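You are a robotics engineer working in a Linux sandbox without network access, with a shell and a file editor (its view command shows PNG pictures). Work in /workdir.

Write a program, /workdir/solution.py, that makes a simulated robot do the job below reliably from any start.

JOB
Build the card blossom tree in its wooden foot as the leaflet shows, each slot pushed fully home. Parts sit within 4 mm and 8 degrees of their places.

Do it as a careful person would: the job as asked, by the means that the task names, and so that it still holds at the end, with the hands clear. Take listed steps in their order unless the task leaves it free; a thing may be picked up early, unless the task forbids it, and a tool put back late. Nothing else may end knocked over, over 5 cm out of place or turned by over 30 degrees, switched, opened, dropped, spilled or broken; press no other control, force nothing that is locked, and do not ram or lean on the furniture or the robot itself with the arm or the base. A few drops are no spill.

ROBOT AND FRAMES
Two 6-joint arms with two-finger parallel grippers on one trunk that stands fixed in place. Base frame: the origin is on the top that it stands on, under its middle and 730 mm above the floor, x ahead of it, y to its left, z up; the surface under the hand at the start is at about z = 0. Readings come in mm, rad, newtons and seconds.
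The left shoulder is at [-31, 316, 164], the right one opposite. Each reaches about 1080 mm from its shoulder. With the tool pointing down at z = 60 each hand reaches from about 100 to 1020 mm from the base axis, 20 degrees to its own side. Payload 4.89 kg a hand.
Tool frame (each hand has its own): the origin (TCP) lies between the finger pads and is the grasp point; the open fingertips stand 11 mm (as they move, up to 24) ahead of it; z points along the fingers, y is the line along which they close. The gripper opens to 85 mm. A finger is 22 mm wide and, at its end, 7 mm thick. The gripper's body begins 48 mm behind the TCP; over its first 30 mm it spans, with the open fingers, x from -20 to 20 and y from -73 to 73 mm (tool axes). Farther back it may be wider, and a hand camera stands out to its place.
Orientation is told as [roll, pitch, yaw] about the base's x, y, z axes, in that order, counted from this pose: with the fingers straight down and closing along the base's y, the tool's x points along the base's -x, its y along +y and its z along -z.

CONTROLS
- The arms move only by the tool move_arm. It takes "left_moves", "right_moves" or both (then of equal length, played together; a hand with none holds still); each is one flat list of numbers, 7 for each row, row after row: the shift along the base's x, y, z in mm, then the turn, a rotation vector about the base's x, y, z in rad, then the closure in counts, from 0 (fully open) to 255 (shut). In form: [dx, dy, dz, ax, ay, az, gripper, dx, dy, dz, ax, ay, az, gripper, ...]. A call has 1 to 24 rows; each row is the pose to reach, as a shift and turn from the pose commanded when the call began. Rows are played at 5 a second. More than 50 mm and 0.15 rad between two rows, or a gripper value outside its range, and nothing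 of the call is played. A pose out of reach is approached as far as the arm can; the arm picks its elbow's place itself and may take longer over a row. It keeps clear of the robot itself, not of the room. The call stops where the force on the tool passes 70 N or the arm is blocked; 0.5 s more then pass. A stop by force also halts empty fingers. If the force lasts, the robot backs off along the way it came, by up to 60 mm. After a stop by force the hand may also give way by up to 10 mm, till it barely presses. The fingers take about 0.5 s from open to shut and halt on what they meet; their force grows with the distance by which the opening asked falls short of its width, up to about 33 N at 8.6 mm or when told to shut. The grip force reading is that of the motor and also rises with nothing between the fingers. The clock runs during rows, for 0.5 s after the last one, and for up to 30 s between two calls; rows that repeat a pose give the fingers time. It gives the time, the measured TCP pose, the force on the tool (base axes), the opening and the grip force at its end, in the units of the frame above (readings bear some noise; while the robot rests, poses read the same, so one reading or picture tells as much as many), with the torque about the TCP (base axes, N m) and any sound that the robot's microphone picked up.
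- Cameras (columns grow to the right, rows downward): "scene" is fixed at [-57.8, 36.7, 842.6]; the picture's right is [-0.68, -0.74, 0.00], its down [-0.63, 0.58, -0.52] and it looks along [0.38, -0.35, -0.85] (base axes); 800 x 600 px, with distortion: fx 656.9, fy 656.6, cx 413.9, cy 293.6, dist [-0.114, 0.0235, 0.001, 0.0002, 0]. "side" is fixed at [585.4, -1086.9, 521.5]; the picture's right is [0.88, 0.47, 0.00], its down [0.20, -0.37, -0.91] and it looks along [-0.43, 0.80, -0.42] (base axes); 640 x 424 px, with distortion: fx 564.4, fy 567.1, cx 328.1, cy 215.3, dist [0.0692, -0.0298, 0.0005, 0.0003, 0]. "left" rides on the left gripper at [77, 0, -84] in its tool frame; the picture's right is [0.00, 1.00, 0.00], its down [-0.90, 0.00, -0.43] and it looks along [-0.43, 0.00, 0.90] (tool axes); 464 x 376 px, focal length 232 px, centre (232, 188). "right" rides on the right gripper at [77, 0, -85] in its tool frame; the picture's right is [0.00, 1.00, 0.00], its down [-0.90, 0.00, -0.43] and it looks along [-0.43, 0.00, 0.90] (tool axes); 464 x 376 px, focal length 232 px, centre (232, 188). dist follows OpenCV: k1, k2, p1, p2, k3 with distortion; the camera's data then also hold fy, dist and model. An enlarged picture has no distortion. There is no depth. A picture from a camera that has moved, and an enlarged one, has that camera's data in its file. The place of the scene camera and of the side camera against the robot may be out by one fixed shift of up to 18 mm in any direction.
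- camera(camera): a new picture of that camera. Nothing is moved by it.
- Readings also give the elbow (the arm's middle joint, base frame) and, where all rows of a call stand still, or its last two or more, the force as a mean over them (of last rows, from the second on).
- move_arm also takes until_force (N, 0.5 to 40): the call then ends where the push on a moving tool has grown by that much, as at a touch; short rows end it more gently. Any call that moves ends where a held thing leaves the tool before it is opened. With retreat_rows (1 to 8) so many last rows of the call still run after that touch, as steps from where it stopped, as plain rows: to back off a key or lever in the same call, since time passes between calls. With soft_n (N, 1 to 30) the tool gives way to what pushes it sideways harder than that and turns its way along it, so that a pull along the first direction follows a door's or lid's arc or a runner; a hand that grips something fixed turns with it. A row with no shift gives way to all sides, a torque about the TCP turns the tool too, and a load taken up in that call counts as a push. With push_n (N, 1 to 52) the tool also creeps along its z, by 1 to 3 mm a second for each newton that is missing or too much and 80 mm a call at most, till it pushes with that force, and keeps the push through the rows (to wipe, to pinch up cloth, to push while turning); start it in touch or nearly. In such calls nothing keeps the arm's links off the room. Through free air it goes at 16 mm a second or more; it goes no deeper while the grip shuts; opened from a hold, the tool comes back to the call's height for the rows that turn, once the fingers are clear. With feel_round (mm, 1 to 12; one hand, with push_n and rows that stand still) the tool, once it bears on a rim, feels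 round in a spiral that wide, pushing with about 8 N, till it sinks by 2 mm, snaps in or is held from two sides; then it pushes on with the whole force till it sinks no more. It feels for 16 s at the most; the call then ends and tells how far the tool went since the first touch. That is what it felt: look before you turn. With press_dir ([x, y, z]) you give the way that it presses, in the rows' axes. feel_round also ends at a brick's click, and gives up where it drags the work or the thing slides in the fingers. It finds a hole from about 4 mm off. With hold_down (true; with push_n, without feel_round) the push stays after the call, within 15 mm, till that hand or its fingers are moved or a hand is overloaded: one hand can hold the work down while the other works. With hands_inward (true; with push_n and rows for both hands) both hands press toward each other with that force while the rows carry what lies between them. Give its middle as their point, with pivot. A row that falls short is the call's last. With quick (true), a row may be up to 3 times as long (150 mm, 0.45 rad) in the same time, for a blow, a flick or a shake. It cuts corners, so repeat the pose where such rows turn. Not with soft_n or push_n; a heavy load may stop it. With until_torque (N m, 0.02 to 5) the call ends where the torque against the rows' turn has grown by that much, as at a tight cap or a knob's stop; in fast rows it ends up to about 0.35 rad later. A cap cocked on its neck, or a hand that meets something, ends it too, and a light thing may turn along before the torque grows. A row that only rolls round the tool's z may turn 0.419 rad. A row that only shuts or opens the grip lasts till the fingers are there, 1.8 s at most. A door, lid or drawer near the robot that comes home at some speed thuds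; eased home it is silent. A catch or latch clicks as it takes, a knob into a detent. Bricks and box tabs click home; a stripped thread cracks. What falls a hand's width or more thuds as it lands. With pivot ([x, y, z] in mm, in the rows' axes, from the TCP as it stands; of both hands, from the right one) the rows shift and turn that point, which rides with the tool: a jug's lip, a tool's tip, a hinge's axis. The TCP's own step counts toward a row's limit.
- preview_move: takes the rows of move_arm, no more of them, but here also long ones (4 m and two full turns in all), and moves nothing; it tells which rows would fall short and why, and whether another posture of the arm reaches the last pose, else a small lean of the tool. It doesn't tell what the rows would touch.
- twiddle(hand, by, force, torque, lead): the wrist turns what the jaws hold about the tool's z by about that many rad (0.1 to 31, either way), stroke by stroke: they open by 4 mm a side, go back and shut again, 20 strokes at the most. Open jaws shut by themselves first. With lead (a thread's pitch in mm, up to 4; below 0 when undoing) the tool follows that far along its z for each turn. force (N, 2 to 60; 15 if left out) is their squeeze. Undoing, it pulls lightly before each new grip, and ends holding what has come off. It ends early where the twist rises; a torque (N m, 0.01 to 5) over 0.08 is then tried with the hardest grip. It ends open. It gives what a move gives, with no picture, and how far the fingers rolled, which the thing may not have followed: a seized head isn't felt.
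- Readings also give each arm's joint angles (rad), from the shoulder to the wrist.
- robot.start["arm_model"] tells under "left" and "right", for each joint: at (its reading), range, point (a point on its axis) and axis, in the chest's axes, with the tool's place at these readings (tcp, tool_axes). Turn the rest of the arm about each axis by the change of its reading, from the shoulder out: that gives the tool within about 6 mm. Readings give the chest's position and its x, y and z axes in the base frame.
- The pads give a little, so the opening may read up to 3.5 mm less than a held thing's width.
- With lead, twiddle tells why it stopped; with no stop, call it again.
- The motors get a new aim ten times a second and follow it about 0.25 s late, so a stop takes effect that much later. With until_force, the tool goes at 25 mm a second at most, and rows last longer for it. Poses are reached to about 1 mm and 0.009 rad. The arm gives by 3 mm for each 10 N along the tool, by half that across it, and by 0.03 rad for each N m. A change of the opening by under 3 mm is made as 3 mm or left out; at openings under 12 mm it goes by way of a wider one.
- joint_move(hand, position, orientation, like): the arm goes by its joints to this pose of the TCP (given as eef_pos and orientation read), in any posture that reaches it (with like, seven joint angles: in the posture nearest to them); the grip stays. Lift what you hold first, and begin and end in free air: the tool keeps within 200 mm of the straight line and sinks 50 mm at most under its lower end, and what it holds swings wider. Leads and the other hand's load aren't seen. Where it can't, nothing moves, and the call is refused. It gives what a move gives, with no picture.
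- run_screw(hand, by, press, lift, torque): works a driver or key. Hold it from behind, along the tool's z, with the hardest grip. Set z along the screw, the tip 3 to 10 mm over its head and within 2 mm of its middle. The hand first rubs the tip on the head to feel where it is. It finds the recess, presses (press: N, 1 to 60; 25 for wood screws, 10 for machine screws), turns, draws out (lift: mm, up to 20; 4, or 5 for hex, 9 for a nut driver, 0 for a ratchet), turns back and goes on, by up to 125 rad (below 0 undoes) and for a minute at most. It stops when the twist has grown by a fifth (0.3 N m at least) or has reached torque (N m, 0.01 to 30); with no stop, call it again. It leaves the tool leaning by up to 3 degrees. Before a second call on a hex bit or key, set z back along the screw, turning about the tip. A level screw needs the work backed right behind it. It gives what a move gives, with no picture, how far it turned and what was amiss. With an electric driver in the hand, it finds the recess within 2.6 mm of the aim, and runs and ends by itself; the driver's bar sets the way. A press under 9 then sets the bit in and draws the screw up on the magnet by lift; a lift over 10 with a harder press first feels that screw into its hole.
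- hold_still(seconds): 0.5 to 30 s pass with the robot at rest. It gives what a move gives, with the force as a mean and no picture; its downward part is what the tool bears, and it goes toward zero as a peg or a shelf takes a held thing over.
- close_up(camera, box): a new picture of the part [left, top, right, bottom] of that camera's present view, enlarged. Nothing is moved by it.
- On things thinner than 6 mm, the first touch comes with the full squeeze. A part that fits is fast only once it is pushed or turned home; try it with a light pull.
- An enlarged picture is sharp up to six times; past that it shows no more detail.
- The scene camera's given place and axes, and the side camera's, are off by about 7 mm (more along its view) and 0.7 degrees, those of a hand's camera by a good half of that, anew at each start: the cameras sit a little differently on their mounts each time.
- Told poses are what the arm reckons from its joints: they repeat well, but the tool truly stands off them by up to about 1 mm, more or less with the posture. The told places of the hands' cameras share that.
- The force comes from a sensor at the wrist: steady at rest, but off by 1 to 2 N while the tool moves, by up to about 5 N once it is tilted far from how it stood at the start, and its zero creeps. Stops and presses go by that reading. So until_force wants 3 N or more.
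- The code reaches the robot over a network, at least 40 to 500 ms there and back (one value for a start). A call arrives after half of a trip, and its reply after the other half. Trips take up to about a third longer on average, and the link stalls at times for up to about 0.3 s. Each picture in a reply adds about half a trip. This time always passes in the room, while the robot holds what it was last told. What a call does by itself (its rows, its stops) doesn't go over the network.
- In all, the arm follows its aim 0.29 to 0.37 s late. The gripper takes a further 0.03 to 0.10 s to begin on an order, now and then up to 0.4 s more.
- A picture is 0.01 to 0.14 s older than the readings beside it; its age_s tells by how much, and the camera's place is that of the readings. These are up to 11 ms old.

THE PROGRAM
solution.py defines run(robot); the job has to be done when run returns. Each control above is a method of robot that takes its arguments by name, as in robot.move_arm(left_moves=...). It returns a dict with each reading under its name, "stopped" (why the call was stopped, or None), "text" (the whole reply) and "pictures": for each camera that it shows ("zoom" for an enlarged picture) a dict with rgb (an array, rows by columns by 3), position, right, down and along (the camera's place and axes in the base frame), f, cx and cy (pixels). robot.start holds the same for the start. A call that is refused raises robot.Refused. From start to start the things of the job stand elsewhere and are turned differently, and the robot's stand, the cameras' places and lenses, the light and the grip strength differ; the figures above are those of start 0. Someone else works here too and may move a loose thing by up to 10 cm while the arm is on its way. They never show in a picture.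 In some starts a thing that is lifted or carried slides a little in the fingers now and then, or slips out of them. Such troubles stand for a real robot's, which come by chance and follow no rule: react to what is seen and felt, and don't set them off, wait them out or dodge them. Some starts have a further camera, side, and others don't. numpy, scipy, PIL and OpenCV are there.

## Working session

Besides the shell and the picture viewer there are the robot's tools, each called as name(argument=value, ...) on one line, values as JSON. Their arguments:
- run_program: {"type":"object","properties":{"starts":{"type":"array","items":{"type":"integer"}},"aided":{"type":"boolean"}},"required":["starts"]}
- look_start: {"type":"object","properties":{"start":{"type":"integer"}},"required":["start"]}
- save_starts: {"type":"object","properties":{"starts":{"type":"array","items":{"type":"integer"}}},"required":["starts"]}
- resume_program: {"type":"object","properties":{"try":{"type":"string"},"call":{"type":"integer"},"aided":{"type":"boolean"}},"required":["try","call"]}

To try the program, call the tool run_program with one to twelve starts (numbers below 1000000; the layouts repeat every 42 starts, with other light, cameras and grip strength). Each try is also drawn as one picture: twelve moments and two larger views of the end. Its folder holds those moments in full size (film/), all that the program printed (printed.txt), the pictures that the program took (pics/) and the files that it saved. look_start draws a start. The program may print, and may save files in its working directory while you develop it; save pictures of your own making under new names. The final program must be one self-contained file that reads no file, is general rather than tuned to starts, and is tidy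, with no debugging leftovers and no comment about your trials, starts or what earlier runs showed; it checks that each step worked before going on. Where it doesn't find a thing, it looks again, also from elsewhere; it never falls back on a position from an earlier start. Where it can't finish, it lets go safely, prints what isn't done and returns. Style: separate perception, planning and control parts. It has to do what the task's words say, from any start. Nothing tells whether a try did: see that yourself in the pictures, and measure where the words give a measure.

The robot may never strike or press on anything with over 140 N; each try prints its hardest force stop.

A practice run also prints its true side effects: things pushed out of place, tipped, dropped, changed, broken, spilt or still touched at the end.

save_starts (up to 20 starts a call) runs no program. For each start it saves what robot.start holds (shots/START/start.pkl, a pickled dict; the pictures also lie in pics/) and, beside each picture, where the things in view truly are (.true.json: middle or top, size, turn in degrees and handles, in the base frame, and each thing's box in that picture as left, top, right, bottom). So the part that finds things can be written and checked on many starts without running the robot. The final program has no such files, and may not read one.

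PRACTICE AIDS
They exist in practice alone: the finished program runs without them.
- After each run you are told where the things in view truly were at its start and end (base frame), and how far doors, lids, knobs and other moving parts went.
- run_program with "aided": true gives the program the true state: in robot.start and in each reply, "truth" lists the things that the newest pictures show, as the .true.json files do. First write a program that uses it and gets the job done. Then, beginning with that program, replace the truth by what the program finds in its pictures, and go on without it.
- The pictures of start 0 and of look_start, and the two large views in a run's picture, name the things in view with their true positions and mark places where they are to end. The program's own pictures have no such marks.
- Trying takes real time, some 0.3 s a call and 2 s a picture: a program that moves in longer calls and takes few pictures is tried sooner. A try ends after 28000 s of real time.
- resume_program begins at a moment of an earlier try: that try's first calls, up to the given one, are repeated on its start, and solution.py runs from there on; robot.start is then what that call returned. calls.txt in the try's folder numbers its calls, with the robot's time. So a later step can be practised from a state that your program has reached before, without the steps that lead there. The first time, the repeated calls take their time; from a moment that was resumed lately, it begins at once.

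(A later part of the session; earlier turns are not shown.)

```bash
cd /workdir; cat dev/src/80_job.py
```

```text
# ======================================================================================
# Control: the job
# ======================================================================================

MOST_SETBACKS = 25
MOST_MISSES = 4
TIGHT_ROOM = (4.0, 0.5, 0.5)
LIGHT_PUSH, FIRM_PUSH = 3.5, 10.0
ENGAGED, NEARLY_HOME = 7.0, 2.5


class Changed(Trouble):
    """Things are no longer as the plan has them."""


class Vanished(Trouble):
    """A thing is nowhere near its place."""


class Stuck(Exception):
    """The job cannot be finished."""


def push_for(thing):
    """How hard a part may be pushed into its slot; a firm push on a branch would rock the tree."""
    return LIGHT_PUSH if thing.kind == "disc" else FIRM_PUSH


def between_fingers(hold):
    """A part's pose in the tool frame, once the fingers have pressed it flat between them."""
    normal = np.sign(hold[1, 1]) * np.array([0.0, 1.0, 0.0])
    result = pose(turn=np.cross(hold[:3, 1], normal)) @ hold
    result[:3, 3] = hold[:3, 3] * (1, 0, 1)
    return result


class Job:
    """Carries out the plan step by step, and plans anew whenever a step turns out otherwise."""

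    def __init__(self, robot):
        self.arms = Arms(robot)
        self.sight = Sight(robot)
        self.table = Scene(unpacked_kit(), {hand: ArmState(self.arms.joints(hand)) for hand in HANDS}, known=False)
        self.planned = self.table
        self.origins = {}
        self.faults = []
        self.misses = collections.Counter()

    @property
    def scene(self):
        """The table as last seen, with the arms as they stand now."""
        scene = self.table
        for hand in HANDS:
            opening = max(self.arms.width(hand), CARD_THICKNESS)
            scene = scene.with_arm(hand, joints=self.arms.joints(hand), opening=opening)
        return scene

    # Getting about

    def go(self, hand, joints):
        route = find_route(self.scene, hand, joints)
        if route is None:
            raise Trouble(f"no free path for the {hand} arm")
        for leg in route_legs(self.scene, hand, route):
            self.arms.follow(hand, leg)

    def go_to(self, hand, tool):
        joints, reached = inverse_kinematics(hand, tool)
        if not reached[0]:
            raise Trouble(f"a pose is out of the {hand} arm's reach")
        self.go(hand, joints[0])

    def resting(self, hand):
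        return joint_distance(self.arms.joints(hand), np.r_[REST[:5], self.arms.joints(hand)[5]]) < 60

    def rest(self, hand):
        if not self.resting(hand):
            self.go(hand, np.r_[REST[:5], np.clip(self.arms.joints(hand)[5], -1.5, 1.5)])

    def visit(self, hand, tools):
        """Brings a hand to a stop at each of these poses to which there is a free path."""
        for tool in tools:
            if find_route(self.scene, hand, inverse_kinematics(hand, tool)[0][0]) is not None:
                self.go_to(hand, tool)
                self.arms.pause()
                yield tool

    # Looking

    def survey(self):
        """Finds all things from high above, from further places if one does not show. Returns the pictures."""
        self.rest("right")
        wide, close, missing = [], [], ["rack5", "rack4", "stand", "foot", "leaflet"]
        for views in SURVEY_ROUNDS:
            for _ in self.visit("left", roomy_poses(self.scene, "left", [viewing_tool(*view) for view in views])):
                wide.append(self.sight.picture(self.scene, "left"))
                close.append(self.sight.picture(self.scene, "left", UPPER_MIDDLE))
            for root in list(missing):
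                found = self.sight.find_anywhere(self.scene, root, wide) if wide else None
                if found:
                    self.table = found
                    missing.remove(root)
            if not missing:
                self.table = replace(self.table, known=True)
                return wide + close
        raise Vanished(f"not found: {', '.join(missing)}")

    def calibrate(self, hand, pictures):
        self.rest(OTHER[hand])
        things = self.table.things
        middle = 0.65 * things["foot"].pose[:3, 3] + 0.35 * things["rack5"].pose[:3, 3] + 30 * UP
        views = views_around(self.scene, hand, middle, ((240, 300, 380, 450), (380, 450, 300)), 0.3)
        pictures = pictures + [self.sight.picture(self.scene, hand) for _ in self.visit(hand, views)]
        if len(pictures) < 2:
            raise Stuck(f"no room to calibrate the {hand} camera")
        self.table = self.sight.calibrate(self.scene, hand, pictures)

    def check_plan(self):
        for root in ROOTS:
            distance, angle = gap(self.table.things[root].pose, self.planned.things[root].pose)
            if distance > 5 or angle > 0.05:
                raise Changed(f"the {root} has moved")

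    def look(self, hand, name):
        """Finds a thing, and all that stands with it, exactly."""
        root = self.table.root(name)
        self.arms.pause()
        fit = self.sight.look(self.scene, hand, root)
        if fit.score(self.table.group(root)) < SURE_SCORE:
            self.table = self.sight.glance(self.scene, hand)
            fit = self.sight.look(self.scene, hand, root)
        if fit.score(self.table.group(root)) < LEAST_SCORE:
            raise Vanished(f"the {root} is not where it was")
        self.table = replace(self.table, things=fit.things)
        return fit

    def measure_hold(self, hand, root):
        """Finds with the other hand's camera how a part sits in the fingers."""
        viewer, part = OTHER[hand], self.table.arms[hand].part
        for _ in self.visit(viewer, views_of_load(self.scene, viewer, root)[:6]):
            found = self.sight.held_pose(self.scene, viewer, part, root)
            if found is not None:
                self.table = self.table.with_arm(hand, hold=inverse(self.arms.tool(hand)) @ found)
                return

    def inspect(self):
        """Looks at the tree from its sides, and notes the parts that do not show in their seats."""
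        self.rest("right")
        group = self.table.group("foot")
        views = views_around(self.scene, "left", self.table.things["foot"].pose[:3, 3] + 120 * UP, [(300, 400, 520)], 0.8)
        pictures = [self.sight.picture_of(self.scene, "left", group) for _ in self.visit("left", views[:4])]
        if not pictures:
            raise Stuck("no room to inspect the tree")
        self.faults = self.sight.badly_seated(self.scene, pictures)

    # Steps

    def approach(self, hand, name, aim, rise, point):
        """Lines a hand up over a pose near a thing; aim gives that pose from the table as last seen."""
        self.rest(OTHER[hand])
        self.go_to(hand, lookout(self.scene, hand, shifted(aim(), rise * UP)))
        self.arms.pause()
        self.table = self.sight.glance(self.scene, hand)
        self.check_plan()
        if self.arms.go_to_height(hand, aim()[2, 3] + rise, 12.0, 8.0):
            raise Bumped(f"the {hand} hand met something")
        self.look(hand, name)
        self.check_plan()
        self.arms.align(hand, shifted(aim(), rise * UP), point)

    def take_hold(self, step):
        """Shuts the fingers on a seated part."""
        def aim():
            return self.table.things[step.part].pose @ step.grasp.tool

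        self.arms.open(step.hand, WORK_OPENING)
        self.approach(step.hand, step.part, aim, step.rise, (0, 0, FINGERTIP))
        met_something = self.arms.go_to_height(step.hand, aim()[2, 3], 4.0, 5.0)
        if met_something or not self.arms.grip(step.hand):
            self.let_go(step.hand, aim()[2, 3] + step.rise)
            self.misses[step.part] += 1
            if self.misses[step.part] >= MOST_MISSES:
                self.table = self.table.without(step.part)
            raise Trouble(f"the fingers missed {step.part}")

    def let_go(self, hand, height):
        self.arms.open(hand, WORK_OPENING)
        self.arms.go_to_height(hand, height, 9.0)

    def pick(self, step):
        self.take_hold(step)
        self.origins[step.part] = self.table.things[step.part]
        hold = inverse(self.arms.tool(step.hand)) @ self.table.things[step.part].pose
        self.table = self.table.taken(step.hand, step.part, between_fingers(hold))
        self.arms.shift(step.hand, step.rise * UP, 7.0)

    def place(self, step):
        hand, hold, thing = step.hand, self.table.arms[step.hand].hold, self.table.things[step.part]

        def aim():
            return mating_pose(self.table, step) @ inverse(hold)

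        self.approach(hand, step.on, aim, step.rise, apply(hold, (0, 0, thing.shape.outline[:, 1].min())))
        home, highest = aim()[2, 3], lookout(self.scene, hand, self.arms.tool(hand))[2, 3]
        self.arms.push_down(hand, home, push_for(thing))
        short_by = self.arms.height(hand) - home
        if short_by > ENGAGED:
            self.arms.go_to_height(hand, min(home + step.rise + min(short_by, 30), highest), 7.0)
            self.misses[step.part] += 1
            self.look(hand, step.on)
            self.measure_hold(hand, self.table.root(step.on))
            raise Changed(f"{step.part} did not go into its slot")
        self.table = self.table.seated(step.part, step.on, step.seat)
        self.let_go(hand, home + step.rise)
        if self.look(hand, step.part).support[step.part] < LEAST_SCORE or short_by > NEARLY_HOME:
            self.inspect()
            if self.faults:
                raise Changed(f"{self.faults[0]} does not sit well")

    def press(self, step):
        self.misses[step.part] += 1
        self.take_hold(step)
        height = self.arms.height(step.hand)
        self.arms.shift(step.hand, -ENGAGED * UP, 1.45, push_for(self.table.things[step.part]))
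        self.let_go(step.hand, height + step.rise)
        self.inspect()

    def drag(self, step):
        hand, root = step.hand, self.table.root(step.part)
        self.take_hold(step)
        self.arms.shift(hand, 2 * UP, 2.0)
        change = step.goal @ inverse(self.table.things[root].pose)
        before = self.arms.tool(hand)
        try:
            self.arms.slide(hand, change @ before, 3.0, FIRM_PUSH)
        finally:
            moved = self.arms.tool(hand) @ inverse(before) @ self.table.things[root].pose
            self.table = self.table.moved(root, level_pose(*moved[:2, 3], yaw_of(moved)))
        self.let_go(hand, before[2, 3] + step.rise)
        self.look(hand, root)

    def perform(self, step):
        {Pick: self.pick, Place: self.place, Drag: self.drag, Press: self.press}[type(step)](step)
        self.planned = after(self.planned, [step])

    # The whole

    def get_ready(self):
        """Finds the things and calibrates the cameras, as far as that is still to be done."""
        pictures = [] if self.table.known else self.survey()
        for hand in HANDS:
            if hand not in self.sight.calibrated:
                self.calibrate(hand, pictures if hand == "left" else [])

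    def next_steps(self):
        """The steps to take now; none once the tree is finished and inspected."""
        self.planned = self.scene
        tight = replace(self.planned, least_room=TIGHT_ROOM)
        for name in self.faults:
            steps = plan_press(tight, name) if name in tight.things and self.misses[name] < MOST_MISSES - 1 else []
            if steps:
                return steps
        hopeless = [part for part in held_parts(tight) if self.misses[part] >= MOST_MISSES]
        for scene in () if hopeless else (self.planned, tight):
            steps = plan_job(scene)
            if steps is not None:
                return steps
        for part in hopeless or held_parts(tight):
            self.misses[part] = 0
            steps = plan_put_back(tight, tight.things[part].on, self.origins[part])
            if steps:
                return steps
        raise Stuck("there is no way to go on")

    def recover(self, trouble):
        """Brings the hands clear and the picture of the table up to date."""
        for hand in HANDS:
            part = self.table.arms[hand].part
            if part is None:
                self.arms.open(hand, WORK_OPENING)
            elif not self.arms.holding[hand]:
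                self.table = self.table.seated(part, self.origins[part].on, self.origins[part].seat)
            if not isinstance(trouble, Changed) and not self.resting(hand):
                self.arms.go_to_height(hand, lookout(self.scene, hand, self.arms.tool(hand))[2, 3], 10.0)
                if self.arms.holding[hand] and isinstance(trouble, Bumped):
                    self.measure_hold(hand, "foot")
        if isinstance(trouble, (Vanished, Bumped)) and self.table.known:
            self.survey()

    def build(self):
        """Works until the tree is finished and has been inspected."""
        for hand in HANDS:
            self.arms.shift(hand, 150 * UP, 30.0)
            self.arms.open(hand, WORK_OPENING)
        trouble, inspected = None, False
        for _ in range(MOST_SETBACKS):
            try:
                if trouble:
                    self.recover(trouble)
                trouble = None
                self.get_ready()
                steps = self.next_steps()
                if inspected and not steps:
                    return
                for step in steps:
                    self.perform(step)
                inspected = not steps
                if inspected:
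                    self.inspect()
            except Trouble as setback:
                print(f"Setback: {setback}.")
                trouble = setback
        raise Stuck("there were too many setbacks")

    def set_down(self, hand):
        """Gets rid of the part in a hand: back where it came from, or else on a free spot of the table."""
        part = self.table.arms[hand].part
        self.planned = self.scene
        with contextlib.suppress(Trouble):
            for step in plan_put_back(self.planned, hand, self.origins[part]):
                self.perform(step)
        for tool in self.visit(hand, free_spots(self.scene, hand) if self.arms.holding[hand] else []):
            self.arms.shift(hand, -60 * UP, 3.0, FIRM_PUSH)
            self.table = self.table.with_arm(hand, part=None, hold=None).without(part)
            self.let_go(hand, tool[2, 3] + 60)
            break

    def wind_up(self):
        """Leaves the hands empty and clear of the table."""
        for hand in HANDS:
            with contextlib.suppress(Trouble, Stuck):
                if self.arms.holding[hand] and self.table.arms[hand].part:
                    self.set_down(hand)
                self.arms.open(hand, WORK_OPENING)
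                self.rest(hand)

    def shortcomings(self):
        things = self.table.things
        return ([f"the {card} card is not in the foot" for card in CARDS if card not in things or things[card].on != "foot"]
                + [f"a tip of the {tip.card} card lacks its {tip.colour} disc" for tip in open_tips(self.table)]
                + [f"{name} does not show in its seat" for name in self.faults])


def run(robot):
    job = Job(robot)
    try:
        job.build()
    except (Stuck, Trouble) as reason:
        print(f"Stopping: {reason}.")
    job.wind_up()
    shortcomings = job.shortcomings()
    print("Not done: " + "; ".join(shortcomings) + "." if shortcomings else "The tree is built.")
```

```bash
cd /workdir; cat dev/src/70_control.py; cat dev/mock.py
```

```text
# ======================================================================================
# Control: arms and grippers
# ======================================================================================

FULL_OPENING = 85.0
LEAST_HELD_WIDTH = 1.0
SLOW_ZONE = 28.0
OVERTRAVEL = 4.0


class Slipped(Trouble):
    """The part is no longer between the fingers."""


class Bumped(Trouble):
    """An arm met something where the way should have been free."""


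class Arms:
    """Moves the arms and grippers, and keeps the latest readings."""

    def __init__(self, robot):
        self.robot = robot
        self.reading = robot.start
        self.closure = dict.fromkeys(HANDS, 0)
        self.holding = dict.fromkeys(HANDS, False)

    def tool(self, hand):
        turn = Rotation.from_euler("xyz", self.reading[f"{hand}_orientation"]).as_rotvec()
        return pose(self.reading[f"{hand}_eef_pos"], turn) @ TOOL_DOWN

    def joints(self, hand):
        return inverse_kinematics(hand, self.tool(hand))[0][0]

    def width(self, hand):
        return self.reading[f"{hand}_width"]

    def height(self, hand):
        return self.reading[f"{hand}_eef_pos"][2]

    def leaning(self):
        return "leant on" in self.reading["text"]

    def check_grips(self):
        for hand in HANDS:
            if self.holding[hand] and self.width(hand) < LEAST_HELD_WIDTH:
                self.holding[hand] = False
                raise Slipped(f"the part slipped out of the {hand} hand")

    def pause(self):
        """Lets the arms come to rest."""
        self.reading = self.robot.hold_still(seconds=0.5)
        self.check_grips()

    def play(self, hand, rows, until_force=None):
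        """Plays rows of a shift and a turn in one call. Tells whether it ended early at a touch."""
        aim = self.tool(hand)[:3, 3] + rows[-1][:3]
        moves = np.c_[rows, np.full(len(rows), self.closure[hand])].ravel().tolist()
        guard = {"until_force": until_force} if until_force else {}
        was_leaning = self.leaning()
        try:
            self.reading = self.robot.move_arm(**{f"{hand}_moves": moves}, **guard)
        except self.robot.Refused as refusal:
            raise Trouble(f"a move was refused: {refusal}") from refusal
        self.check_grips()
        stopped = self.reading["stopped"]
        if stopped and guard and "as much as was asked" in stopped:
            return True
        if stopped:
            raise Bumped(f"the {hand} arm was stopped: {stopped}")
        if self.leaning() and not was_leaning:
            raise Bumped(f"the {hand} arm touched something")
        if np.linalg.norm(self.tool(hand)[:3, 3] - aim) > 20:
            raise Trouble(f"the {hand} arm fell short of its aim")
        return False

    def follow(self, hand, tools, until_force=None):
        """Moves the tool through these poses in one call."""
        origin = self.tool(hand)
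        rows = [np.r_[tool[:3, 3] - origin[:3, 3], turn_between(origin, tool)] for tool in tools]
        return self.play(hand, rows, until_force)

    def slide(self, hand, target, stride, until_force=None):
        """Moves the tool to a pose in a straight line."""
        origin = self.tool(hand)
        distance, angle = gap(origin, target)
        count = int(max(distance, 200 * angle) / stride) + 1
        tools = [blend(origin, target, (row + 1) / count) for row in range(count)]
        return any(self.follow(hand, tools[first:first + ROWS_PER_CALL], until_force)
                   for first in range(0, count, ROWS_PER_CALL))

    def shift(self, hand, way, stride, until_force=None):
        """Shifts the tool and leaves its aim alone in all other respects, so that an exact alignment is kept."""
        count = int(np.linalg.norm(way) / stride) + 1
        calls = np.array_split(np.tile(np.r_[way, 0, 0, 0] / count, (count, 1)), (count - 1) // ROWS_PER_CALL + 1)
        return any(self.play(hand, np.cumsum(steps, axis=0), until_force) for steps in calls)

    def go_to_height(self, hand, height, stride, until_force=None):
        return self.shift(hand, (height - self.height(hand)) * UP, stride, until_force)

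    def push_down(self, hand, home, force):
        """Lowers the tool a little past a height, or until it is stopped twice at the same place."""
        if not self.go_to_height(hand, home + SLOW_ZONE, 3.0, force):
            self.go_to_height(hand, home - OVERTRAVEL, 1.45, force)
        stop = np.inf
        while home + 1.5 < self.height(hand) < stop - 1.5:
            stop = self.height(hand)
            self.shift(hand, 3 * UP, 3.0)
            self.go_to_height(hand, home - OVERTRAVEL, 1.45, force)

    def align(self, hand, target, point):
        """Brings the tool to a pose close by, and a point of its frame as exactly over its place as the motors allow."""
        self.slide(hand, target, 5.0)
        for _ in range(4):
            self.pause()
            error = (apply(target, point) - apply(self.tool(hand), point)) * (1, 1, 0)
            if np.linalg.norm(error) < 0.6:
                break
            self.shift(hand, error, 5.0)
        distance, angle = gap(self.tool(hand), target)
        if distance > 4 or angle > 0.025:
            raise Trouble(f"the {hand} arm cannot line its hand up")

    def open(self, hand, opening):
        self.holding[hand] = False
        closure = round(255 * (1 - opening / FULL_OPENING))
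        if closure != self.closure[hand]:
            self.closure[hand] = closure
            self.play(hand, np.zeros((2, 6)))

    def grip(self, hand):
        """Shuts the fingers. Tells whether they hold something as thick as a card."""
        self.open(hand, 0.0)
        self.pause()
        self.holding[hand] = LEAST_HELD_WIDTH < self.width(hand) < CARD_THICKNESS + 1.5
        return self.holding[hand]
"""Kinematic stand-in for the robot with perfect sight: checks routes, row limits and clearances."""
from common import *
import numpy as np, types
class Refused(Exception): pass
class Mock:
    Refused=Refused
    def __init__(m,S,s,change=None):
        m.S=S; m.sc,m.d=true_scene(S,s); m.T={h:m.sc.tool(h) for h in S.HANDS}; m.w={h:85. for h in S.HANDS}; m.clock=0; m.calls=0; m.pics=0; m.job=None; m.worst=np.full(3,99.); m.where=['']*3
        if change: m.sc=change(m.sc)
        m.start=m.read()
    def read(m,stopped=None):
        S=m.S; r={'stopped':stopped,'clock':m.clock,'text':''}
        for h in S.HANDS:
            r[h+'_eef_pos']=m.T[h][:3,3].tolist(); r[h+'_orientation']=S.Rotation.from_matrix((m.T[h]@S.TOOL_DOWN)[:3,:3]).as_euler('xyz').tolist(); r[h+'_width']=m.w[h]; r[h+'_contact_force']=[0,0,0]
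        return r
    def hold_still(m,seconds): m.clock+=seconds+.5; m.calls+=1; return m.read()
    def move_arm(m,left_moves=None,right_moves=None,until_force=None):
        S=m.S; h='left' if left_moves else 'right'; rows=np.reshape(left_moves or right_moves,(-1,7)); m.calls+=1
        d=np.diff(np.r_[np.zeros((1,7)),rows],axis=0)
        if len(rows)>24 or np.linalg.norm(d[:,:3],axis=1).max()>50 or np.linalg.norm(d[:,3:6],axis=1).max()>0.15: raise Refused(f'row limit {np.linalg.norm(d[:,:3],axis=1).max()} {np.linalg.norm(d[:,3:6],axis=1).max()}')
        T0=m.T[h]; Ts=[]
        for r in rows:
            T=S.pose(T0[:3,3]+r[:3],r[3:6]); T[:3,:3]=T[:3,:3]@T0[:3,:3]; Ts.append(T)
        q,ok=S.inverse_kinematics(h,Ts)
        by=[f.f_code.co_name for f,_ in __import__('traceback').walk_stack(None)][:6]
        if not ok.all() and m.calls>4: print('   ill-posed rows',h,q[~ok][0].round(2),by)
        if 'go' in by:
            sc=m.job.scene
            if not sc.known: sc=S.replace(m.sc,arms=sc.arms)
            g=np.array(sc.clearances(h,q)).min(1)
            for i in range(3):
                if g[i]<m.worst[i]: m.worst[i]=g[i]; m.where[i]=h[0]+str(m.calls)
        m.T[h]=Ts[-1]; m.w[h]=max(85*(1-rows[-1,6]/255),2.5); m.clock+=len(rows)*0.2+0.7
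        return m.read()
def perfect(S,m):
    class Sight:
        def __init__(s,r): s.calibrated=set()
        def picture(s,*a): m.pics+=1
        picture_of=picture
        def find_anywhere(s,scene,root,p): return scene.found_at(root,m.sc.things[root].pose) if not scene.known else scene
        def calibrate(s,scene,hand,p):
            s.calibrated.add(hand); print('calib',hand[0],len(p)); T=dict(scene.things)
            for r in S.RACKS:
                for i in range(S.RACKS[r]): n=f'disc {i+1} of {r}'; T[n]=S.replace(T[n],colour=m.sc.things[f'{r}.{i}'].colour)
            return S.replace(scene,things=T)
        def glance(s,scene,hand): m.pics+=1; return scene
        def look(s,scene,hand,root): m.pics+=1; return types.SimpleNamespace(score=lambda g:0.7,things=scene.things,support=dict.fromkeys(scene.things,0.7))
        def held_pose(s,scene,v,part,root): return scene.pose_of(part)
        def badly_seated(s,scene,p): print('calib i',len(p)); return []
    S.Sight=Sight
    if not hasattr(S,'_init'): S._init=S.Job.__init__
    def init(self,r): S._init(self,r); m.job=self
    S.Job.__init__=init
def go(S,s,change=None,tag=''):
    import io,contextlib,traceback
    m=Mock(S,s,change); perfect(S,m); t=time.time(); o=io.StringIO()
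    with contextlib.redirect_stdout(o):
        try: S.run(m)
        except Exception as e: print('EXC',traceback.format_exc()[-500:])
    L=o.getvalue().strip().split('\n')
    print(s,tag,'calls',m.calls,'clock',round(m.clock),'real',round(time.time()-t),m.worst.round(),*[l[6:].replace(' ','') for l in L if l.startswith('calib')],[l[-110:] for l in L if not l.startswith('calib') and 'is built' not in l][:4] or '',flush=True)
if __name__=='__main__':
    S=load_src()
    for s in map(int,sys.argv[1:]): go(S,s)
```

```bash
cd /workdir; cat dev/src/10_geometry.py dev/src/20_kit.py dev/src/30_robot.py
```

```text
"""Builds the card blossom tree with two arms.

The parts are found with the hand cameras, every motion is checked against a model of
the robot and the table, and every step is verified before the next one begins.
Lengths are in mm and angles in rad; poses are 4 x 4 matrices in the base frame.
"""
import collections
import contextlib
import functools
import itertools
from dataclasses import astuple, dataclass, replace

import cv2
import numpy as np
from scipy.sparse.csgraph import dijkstra
from scipy.spatial.transform import Rotation

HANDS = ("left", "right")
OTHER = {"left": "right", "right": "left"}
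UP = np.array([0.0, 0.0, 1.0])


class Trouble(Exception):
    """A step did not work out as planned."""


# ======================================================================================
# Geometry
# ======================================================================================

def pose(position=(0, 0, 0), turn=(0, 0, 0)):
    """Pose from a position and a rotation vector."""
    result = np.eye(4)
    result[:3, :3] = Rotation.from_rotvec(turn).as_matrix()
    result[:3, 3] = position
    return result


def level_pose(x, y, yaw, z=0.0):
    return pose((x, y, z), (0, 0, yaw))


def inverse(frame):
    result = np.eye(4)
    result[:3, :3] = frame[:3, :3].T
    result[:3, 3] = -frame[:3, :3].T @ frame[:3, 3]
    return result


def apply(frame, points):
    return np.asarray(points, float) @ frame[:3, :3].T + frame[:3, 3]


def shifted(frame, shifts):
    """A pose moved along the base's axes; several shifts give several poses."""
    result = np.tile(frame, np.shape(shifts)[:-1] + (1, 1))
    result[..., :3, 3] += shifts
    return result


def yaw_of(frame):
    return np.arctan2(frame[1, 0], frame[0, 0])


def turn_between(a, b):
    """Rotation vector about the base's axes that takes pose a to pose b."""
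    return Rotation.from_matrix(b[:3, :3] @ a[:3, :3].T).as_rotvec()


def gap(a, b):
    """Distance and angle between two poses."""
    return np.linalg.norm(a[:3, 3] - b[:3, 3]), np.linalg.norm(turn_between(a, b))


def blend(a, b, share):
    result = pose(a[:3, 3] + share * (b[:3, 3] - a[:3, 3]), share * turn_between(a, b))
    result[:3, :3] = result[:3, :3] @ a[:3, :3]
    return result


def wrap(angle, period=2 * np.pi):
    return (angle + period / 2) % period - period / 2


def unit(vectors):
    return vectors / np.maximum(np.linalg.norm(vectors, axis=-1, keepdims=True), 1e-9)


def sample_outline(corners, step, trim=0.0):
    """Points along a counter-clockwise polygon, and their outward normals."""
    points, normals = [], []
    for a, b in zip(corners, np.roll(corners, -1, axis=0)):
        length = np.linalg.norm(b - a)
        if length < 2 * trim + 0.5:
            continue
        along = (b - a) / length
        count = max(1, round((length - 2 * trim) / step))
        for offset in trim + (np.arange(count) + 0.5) / count * (length - 2 * trim):
            points.append(a + offset * along)
            normals.append((along[1], -along[0]))
    return np.array(points), np.array(normals)


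# ======================================================================================
# The kit
# ======================================================================================

CARDS = ("short", "tall")
RACKS = {"rack5": 5, "rack4": 4}
CARD_THICKNESS = 3.0
SLOT_WIDTH = 3.5
DISC_RADIUS = 25.0
DISC_SLOT_DEPTH = 13.0
TIP_SLOT_DEPTH = 12.0
FOOT_SLOT_FLOOR = 12.0
STAND_SLOT_FLOOR = 10.0
CROSSING_HEIGHT = 65.3
STAND_OFFSETS = (-35.3, 35.3)
RACK_PITCH = 38.0
RACK_DISC_HEIGHT = 35.0


@dataclass(frozen=True)
class Edges:
    """Points on the edges of a shape: their direction, and the normals of the two faces that meet there.

    A crease shows whenever one of its faces does; other edges show only against the background.
    """
    points: np.ndarray
    tangents: np.ndarray
    faces: np.ndarray
    creases: np.ndarray

    @classmethod
    def joined(cls, parts):
        return cls(*(np.concatenate(column) for column in zip(*(astuple(part) for part in parts))))

    @classmethod
    def line(cls, a, b, faces, step, crease=True):
        a, b = np.array(a, float), np.array(b, float)
        count = max(1, round(np.linalg.norm(b - a) / step))
        return cls(a + np.outer((np.arange(count) + 0.5) / count, b - a), np.tile(unit(b - a), (count, 1)),
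                   np.tile(np.array(faces, float), (count, 1, 1)), np.full(count, crease))


class Prism:
    """A counter-clockwise outline in the x-z plane of its frame, extruded along y."""

    BORDER = 80

    def __init__(self, outline, thickness=CARD_THICKNESS, step=4.0, marks=()):
        self.outline = np.array(outline, float)
        low, high = self.outline.min(0), self.outline.max(0)
        self.centre = np.insert(low + high, 1, 0) / 2
        self.half = np.insert(high - low, 1, thickness) / 2
        self.radius = np.hypot(np.linalg.norm(self.outline - self.centre[::2], axis=1).max(), thickness / 2)
        self.footprint = np.array([(1, -1, 0), (1, 1, 0), (-1, 1, 0), (-1, -1, 0)]) * self.half
        self.origin = np.floor(low) - self.BORDER
        size = np.ceil(high - low).astype(int) + 2 * self.BORDER
        inside = np.zeros(size[::-1], np.uint8)
        cv2.fillPoly(inside, [np.round((self.outline - self.origin) * 16).astype(np.int32)], 1, shift=4)
        self.field = (cv2.distanceTransform(1 - inside, cv2.DIST_L2, 5)
                      - np.maximum(cv2.distanceTransform(inside, cv2.DIST_L2, 5) - 1, 0))
        self.edges = Edges.joined([*self.edge_lines(step), *marks])

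    def edge_lines(self, step):
        corners, side = np.insert(self.outline, 1, 0, axis=1), np.array([0, self.half[1], 0])
        following = np.roll(corners, -1, axis=0)
        rims = np.cross(unit(side), unit(following - corners))
        for a, b, rim, last_rim in zip(corners, following, rims, np.roll(rims, 1, axis=0)):
            yield Edges.line(a - side, a + side, (last_rim, rim), step, crease=self.half[1] > CARD_THICKNESS)
            for face in (side, -side):
                yield Edges.line(a + face, b + face, (unit(face), rim), step)

    def outline_distance(self, flat_points):
        """Signed distance from the outline, below zero inside."""
        cells = np.round(flat_points - self.origin).astype(int)
        inner = np.clip(cells, 0, np.array(self.field.shape[::-1]) - 1)
        return self.field[inner[..., 1], inner[..., 0]] + np.abs(cells - inner).max(-1)

    def distance(self, points):
        flat = self.outline_distance(points[..., ::2])
        across = np.abs(points[..., 1]) - self.half[1]
        return np.hypot(np.maximum(flat, 0), np.maximum(across, 0)) + np.minimum(np.maximum(flat, across), 0)

    def hides(self, eye, points, margin):
        """Which points the shape, grown by a margin, hides from an eye."""
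        rays = eye - points
        rays = np.where(np.abs(rays) < 1e-6, 1e-6, rays)
        walls = (self.centre + np.outer((-1, 1), self.half + margin)[:, None] - points) / rays
        enter, leave = np.maximum(walls.min(0).max(1), 0), np.minimum(walls.max(0).min(1), 1)
        hidden = enter < leave
        shares = np.linspace(enter[hidden], leave[hidden], 16)[..., None]
        hidden[hidden] = self.outline_distance((points[hidden] + shares * rays[hidden])[..., ::2]).min(0) < margin
        return hidden

    def face(self):
        """Points of the middle plane that lie well within the outline."""
        flat = np.stack(np.meshgrid(*map(np.arange, self.outline.min(0), self.outline.max(0), (6, 6))), axis=-1)
        return np.insert(flat[self.outline_distance(flat) < -4], 1, 0, axis=1)

    def spheres(self):
        """Small spheres (x, y, z, radius) along the outline, for a card or disc that is carried."""
        flat, _ = sample_outline(self.outline, 14.0, trim=2.0)
        return np.c_[flat[:, 0], np.zeros(len(flat)), flat[:, 1], np.full(len(flat), 2.0)]


def block(length, width, height, slots):
    """A wooden block that stands on the origin, with slots in its top, each given by its two ends."""
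    marks = []
    for a, b in np.array(slots, float):
        a, b = np.r_[a, height], np.r_[b, height]
        across = SLOT_WIDTH / 2 * np.cross(UP, unit(b - a))
        marks += [Edges.line(a + side, b + side, (UP, UP), 4.0) for side in (across, -across)]
    outline = [(-length / 2, 0), (length / 2, 0), (length / 2, height), (-length / 2, height)]
    return Prism(outline, width, 6.0, marks)


def rack_offsets(rack):
    return (np.arange(RACKS[rack]) - (RACKS[rack] - 1) / 2) * RACK_PITCH


def mirrored(half):
    return half + [(-x, z) for x, z in reversed(half)]


def tip_notch(x, top):
    """A chamfered slot in a top edge, passed from right to left."""
    floor = top - TIP_SLOT_DEPTH
    return [(x + 3.5, top), (x + 1.7, top - 4), (x + 1.7, floor),
            (x - 1.7, floor), (x - 1.7, top - 4), (x - 3.5, top)]


def disc_outline():
    mouth = np.arcsin(3.5 / DISC_RADIUS)
    rim = [(DISC_RADIUS * np.sin(a), -DISC_RADIUS * np.cos(a)) for a in np.linspace(mouth, np.pi - 0.06, 24)]
    return mirrored([(1.7, DISC_SLOT_DEPTH - DISC_RADIUS), (1.7, 4 - DISC_RADIUS)] + rim)


BRANCHES = ([(33.5, 0), (35, 3), (35, 22), (22, 40), (19, 58), (58, 71.5), (100, 88.5), (118, 105), (118, 125)]
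            + tip_notch(105, 125)
            + [(92, 125), (89, 111), (55, 94), (20, 84.5), (20, 97.5), (50, 118.5), (68, 141), (68, 165)]
            + tip_notch(55, 165) + [(42, 165), (40, 143.5), (16, 124.5)])
SHAPES = {
    "short": Prism(mirrored(BRANCHES + [(15, 130), (3.5, 130), (1.7, 126), (1.7, CROSSING_HEIGHT)])),
    "tall": Prism(mirrored([(1.7, CROSSING_HEIGHT), (1.7, 4), (3.5, 0)] + BRANCHES + [(13, 150), (13, 205)]
                           + tip_notch(0, 205)[:3])),
    "disc": Prism(disc_outline()),
    "foot": block(120, 120, 32, [(4 * end, 35 * end) for end in np.array([(1, 0), (0, 1), (-1, 0), (0, -1)])]),
    "stand": block(90, 106, 30, [((-35, y), (35, y)) for y in STAND_OFFSETS]),
    "rack5": block(65, 188, 24, [((-22, y), (22, y)) for y in rack_offsets("rack5")]),
    "rack4": block(65, 150, 24, [((-22, y), (22, y)) for y in rack_offsets("rack4")]),
    "leaflet": Prism([(-97, 0), (97, 0), (56, 265)], thickness=420, step=15.0),
}


@dataclass(frozen=True)
class Tip:
    """A slotted branch tip: its card, its place on that card and the colour that it takes."""
    card: str
    x: float
    top: float
    colour: str

    def seat(self):
        """Pose of the seated disc in the card's frame."""
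        height = self.top - TIP_SLOT_DEPTH + DISC_RADIUS - DISC_SLOT_DEPTH
        return level_pose(self.x, 0, np.pi / 2, height)


TIPS = ([Tip(card, x, 125, "pink") for card in CARDS for x in (105, -105)]
        + [Tip(card, x, 165, "white") for card in CARDS for x in (55, -55)]
        + [Tip("tall", 0, 205, "yellow")])


def rack_seat(rack, index):
    """Pose of a disc in the frame of its rack."""
    return pose((0, rack_offsets(rack)[index], RACK_DISC_HEIGHT))


def stand_seat(index):
    return pose((0, STAND_OFFSETS[index], STAND_SLOT_FLOOR))


def foot_seat(quarter):
    """Pose of a card in the foot's frame, for each of the four ways to put it in."""
    return level_pose(0, 0, quarter * np.pi / 2, FOOT_SLOT_FLOOR)


# ======================================================================================
# Model of the robot
# ======================================================================================

ARM_BASE = np.array([60.0, -420.0, 0.0])
SHOULDER_HEIGHT, UPPER_ARM, FOREARM = 164.0, 425.0, 392.0
WRIST_SIDEWAYS, WRIST_FORWARD, TOOL_LENGTH = 134.0, 100.0, 242.0
JOINT_LOW = np.array([-2.9, -1.55, 0.22, -1.05, 0.35, -2.88])
JOINT_HIGH = np.array([2.9, 1.85, 2.78, 4.65, 2.79, 2.88])
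LEAST_WRIST_REACH = 75.0
FINGERTIP = 24.0
TOOL_DOWN = np.diag([-1.0, 1.0, -1.0, 1.0])
CAMERA_MOUNT = np.array([[0, -0.902, -0.4317, 77], [1, 0, 0, 0], [0, -0.4317, 0.902, -84.5], [0, 0, 0, 1]])
CAMERA_FOCAL, CAMERA_SIZE = 232.0, np.array([464, 376])
REST = np.array([2.1, -0.3, 0.9, 0.6, np.pi / 2, 0.0])
MIRROR = {"right": np.array([1.0, 1.0, 1.0]), "left": np.array([1.0, -1.0, 1.0])}


def arm_points(joints):
    """Joint centres and axes of the right arm; the left arm is its mirror image."""
    q = np.atleast_2d(joints).T[:, :, None]
    zero = np.zeros_like(q[0])
    ahead = np.concatenate([np.cos(q[0]), np.sin(q[0]), zero], axis=1)
    side = np.concatenate([-np.sin(q[0]), np.cos(q[0]), zero], axis=1)

    def leaning(angle):
        return np.sin(angle) * ahead + np.cos(angle) * UP

    pitch = q[1] + q[2] - q[3]
    shoulder = ARM_BASE + SHOULDER_HEIGHT * UP + 0 * ahead
    elbow = shoulder + UPPER_ARM * leaning(q[1])
    wrist = elbow + FOREARM * leaning(q[1] + q[2])
    forward = leaning(pitch + np.pi / 2)
    tool_z = np.cos(q[4]) * side - np.sin(q[4]) * leaning(pitch)
    tool_x = -np.cos(q[5]) * forward - np.sin(q[5]) * np.cross(tool_z, forward)
    return shoulder, elbow, wrist, side, forward, tool_x, tool_z


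def forward_kinematics(hand, joints):
    """Tool poses (n, 4, 4) for joint angles (n, 6)."""
    _, _, wrist, side, forward, tool_x, tool_z = arm_points(joints)
    tool = np.tile(np.eye(4), (len(wrist), 1, 1))
    tool[:, :3, 0] = tool_x * MIRROR[hand]
    tool[:, :3, 2] = tool_z * MIRROR[hand]
    tool[:, :3, 1] = np.cross(tool[:, :3, 2], tool[:, :3, 0])
    tool[:, :3, 3] = (wrist + WRIST_SIDEWAYS * side + WRIST_FORWARD * forward + TOOL_LENGTH * tool_z) * MIRROR[hand]
    return tool


def inverse_kinematics(hand, tools):
    """Joint angles (n, 6) in the posture that the arms start in, and which poses are in reach."""
    tools = np.reshape(tools, (-1, 4, 4))
    tool_x, tool_z, tcp = (tools[:, :3, column] * MIRROR[hand] for column in (0, 2, 3))
    centre = tcp - TOOL_LENGTH * tool_z - ARM_BASE - SHOULDER_HEIGHT * UP
    distance = np.maximum(np.hypot(centre[:, 0], centre[:, 1]), WRIST_SIDEWAYS)
    heading = wrap(np.arctan2(centre[:, 1], centre[:, 0]) - np.arcsin(WRIST_SIDEWAYS / distance))
    ahead = np.c_[np.cos(heading), np.sin(heading), 0 * heading]
    side = np.cross(UP, ahead)
    forward = unit(np.cross(tool_z, side))
    pitch = np.arctan2(-forward[:, 2], (forward * ahead).sum(1))
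    wrist = centre - WRIST_FORWARD * forward
    reach, height = (wrist * ahead).sum(1), wrist[:, 2]
    bend = np.arccos(np.clip((reach ** 2 + height ** 2 - UPPER_ARM ** 2 - FOREARM ** 2)
                             / (2 * UPPER_ARM * FOREARM), -1, 1))
    lean = np.arctan2(reach, height) - np.arctan2(FOREARM * np.sin(bend), UPPER_ARM + FOREARM * np.cos(bend))
    joints = np.c_[heading, lean, bend, wrap(lean + bend - pitch - 1.8) + 1.8,
                   np.arccos(np.clip((tool_z * side).sum(1), -1, 1)),
                   np.arctan2(-(tool_x * np.cross(tool_z, forward)).sum(1), -(tool_x * forward).sum(1))]
    return joints, well_posed(joints)


def well_posed(joints):
    """Which joint angles lie within their ranges and clear of singular postures."""
    lean, bend, wrist = joints[:, 1], joints[:, 2], joints[:, 3]
    reach = (UPPER_ARM * np.sin(lean) + FOREARM * np.sin(lean + bend)
             + WRIST_FORWARD * np.cos(lean + bend - wrist))
    return ((joints >= JOINT_LOW) & (joints <= JOINT_HIGH)).all(1) & (reach >= LEAST_WRIST_REACH)


def sphere_chain(start, end, radius, count):
    """Spheres (..., count, 4) that cover a capsule."""
    start, end = np.asarray(start, float), np.asarray(end, float)
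    centres = start[..., None, :] + np.linspace(0, 1, count)[:, None] * (end - start)[..., None, :]
    return np.concatenate([centres, np.full(centres.shape[:-1] + (1,), float(radius))], axis=-1)


def link_spheres(hand, joints):
    """Spheres (n, m, 4) around an arm's visible shell, from the shoulder to the flange."""
    shoulder, elbow, wrist, side, forward, _, tool_z = arm_points(joints)
    knee = wrist + WRIST_SIDEWAYS * side
    neck = knee + WRIST_FORWARD * forward
    spheres = np.concatenate([
        sphere_chain(shoulder + 38 * side, shoulder + 158 * side, 62, 4),
        sphere_chain(shoulder + 138 * side, elbow + 138 * side, 54, 12),
        sphere_chain(elbow + 27 * side, elbow + 147 * side, 60, 4),
        sphere_chain(elbow + 7 * side, wrist + 7 * side, 44, 12),
        sphere_chain(wrist - 6 * side, knee, 43, 5),
        sphere_chain(knee - 20 * forward, neck, 43, 4),
        sphere_chain(neck - 20 * tool_z, neck + 85 * tool_z, 43, 4)], axis=1)
    spheres[..., :3] *= MIRROR[hand]
    return spheres


UPPER_LINKS, MAIN_LINKS, LOWER_LINKS, NECK_LINKS = slice(0, 16), slice(0, 35), slice(16, None), slice(37, None)


def padded(links):
    """Link spheres grown to where they meet things, which is well outside the shell of the long links."""
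    return links + np.outer(np.repeat((0, 31, 0, 26, 2), (4, 12, 4, 12, 13)), (0, 0, 0, 1))


def hand_spheres(opening):
    """Spheres (x, y, z, radius) around the gripper and its camera, in the tool frame."""
    share, half = opening / 85, opening / 2
    back = -13 * share ** 2
    finger = [(x, half + 6, z + back, 6.5) for x in (-5, 5) for z in (18, 8, -2, -12)]
    finger += [(0, half + 11, 6 + back, 6), (0, half + 12, -24 + back, 13),
               (0, 18, -66, 19), (0, 30, -92, 22), (-40, 9, -94, 21), (-40, 9, -114, 21)]
    finger += list(sphere_chain((0, half + 25, -26 + back), (0, 54.5 + 8 * share, -70 - 12 * share), 13, 5))
    body = [(0, 0, -105, 38), (0, 0, -130, 40), (82, 0, -101, 23), (52, 0, -116, 14)]
    return np.array(finger + [(x, -y, z, r) for x, y, z, r in finger] + body, float)


def pedestal_spheres(hand):
    spheres = np.concatenate([sphere_chain(ARM_BASE, ARM_BASE + 20 * UP, 76, 2),
                              sphere_chain(ARM_BASE + 60 * UP, ARM_BASE + 90 * UP, 66, 2),
                              sphere_chain(ARM_BASE + 128 * UP, ARM_BASE + 168 * UP, 75, 3)])
    return spheres * np.r_[MIRROR[hand], 1]


MAST_SPHERES = np.concatenate([sphere_chain((0, 0, 10), (0, 0, 40), 58, 2),
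                               sphere_chain((-75, 0, 105), (0, 0, 90), 42, 3),
                               sphere_chain((15, -15, 103), (67, -15, 103), 17, 4),
                               sphere_chain((15, 15, 103), (67, 15, 103), 17, 4),
                               sphere_chain((-15, 0, 130), (-170, 0, 900), 30, 24),
                               sphere_chain((-170, 0, 940), (-130, 0, 1000), 75, 2)])
# The robot keeps its arms out of the first of these spaces, and its grippers out of both.
TRUNK_SPHERES = np.concatenate([sphere_chain((-30, 0, 200), (-50, 0, 305), 57, 3),
                                sphere_chain((-55, 0, 330), (-69, 0, 398), 46, 3)])
RESERVED_SPHERES = np.concatenate(
    [sphere_chain(ARM_BASE * MIRROR[hand] + low * UP, ARM_BASE * MIRROR[hand] + high * UP, radius, 3)
     for hand in HANDS for low, high, radius in ((0, 85, 102), (150, 183, 81))] + [TRUNK_SPHERES, MAST_SPHERES])
```

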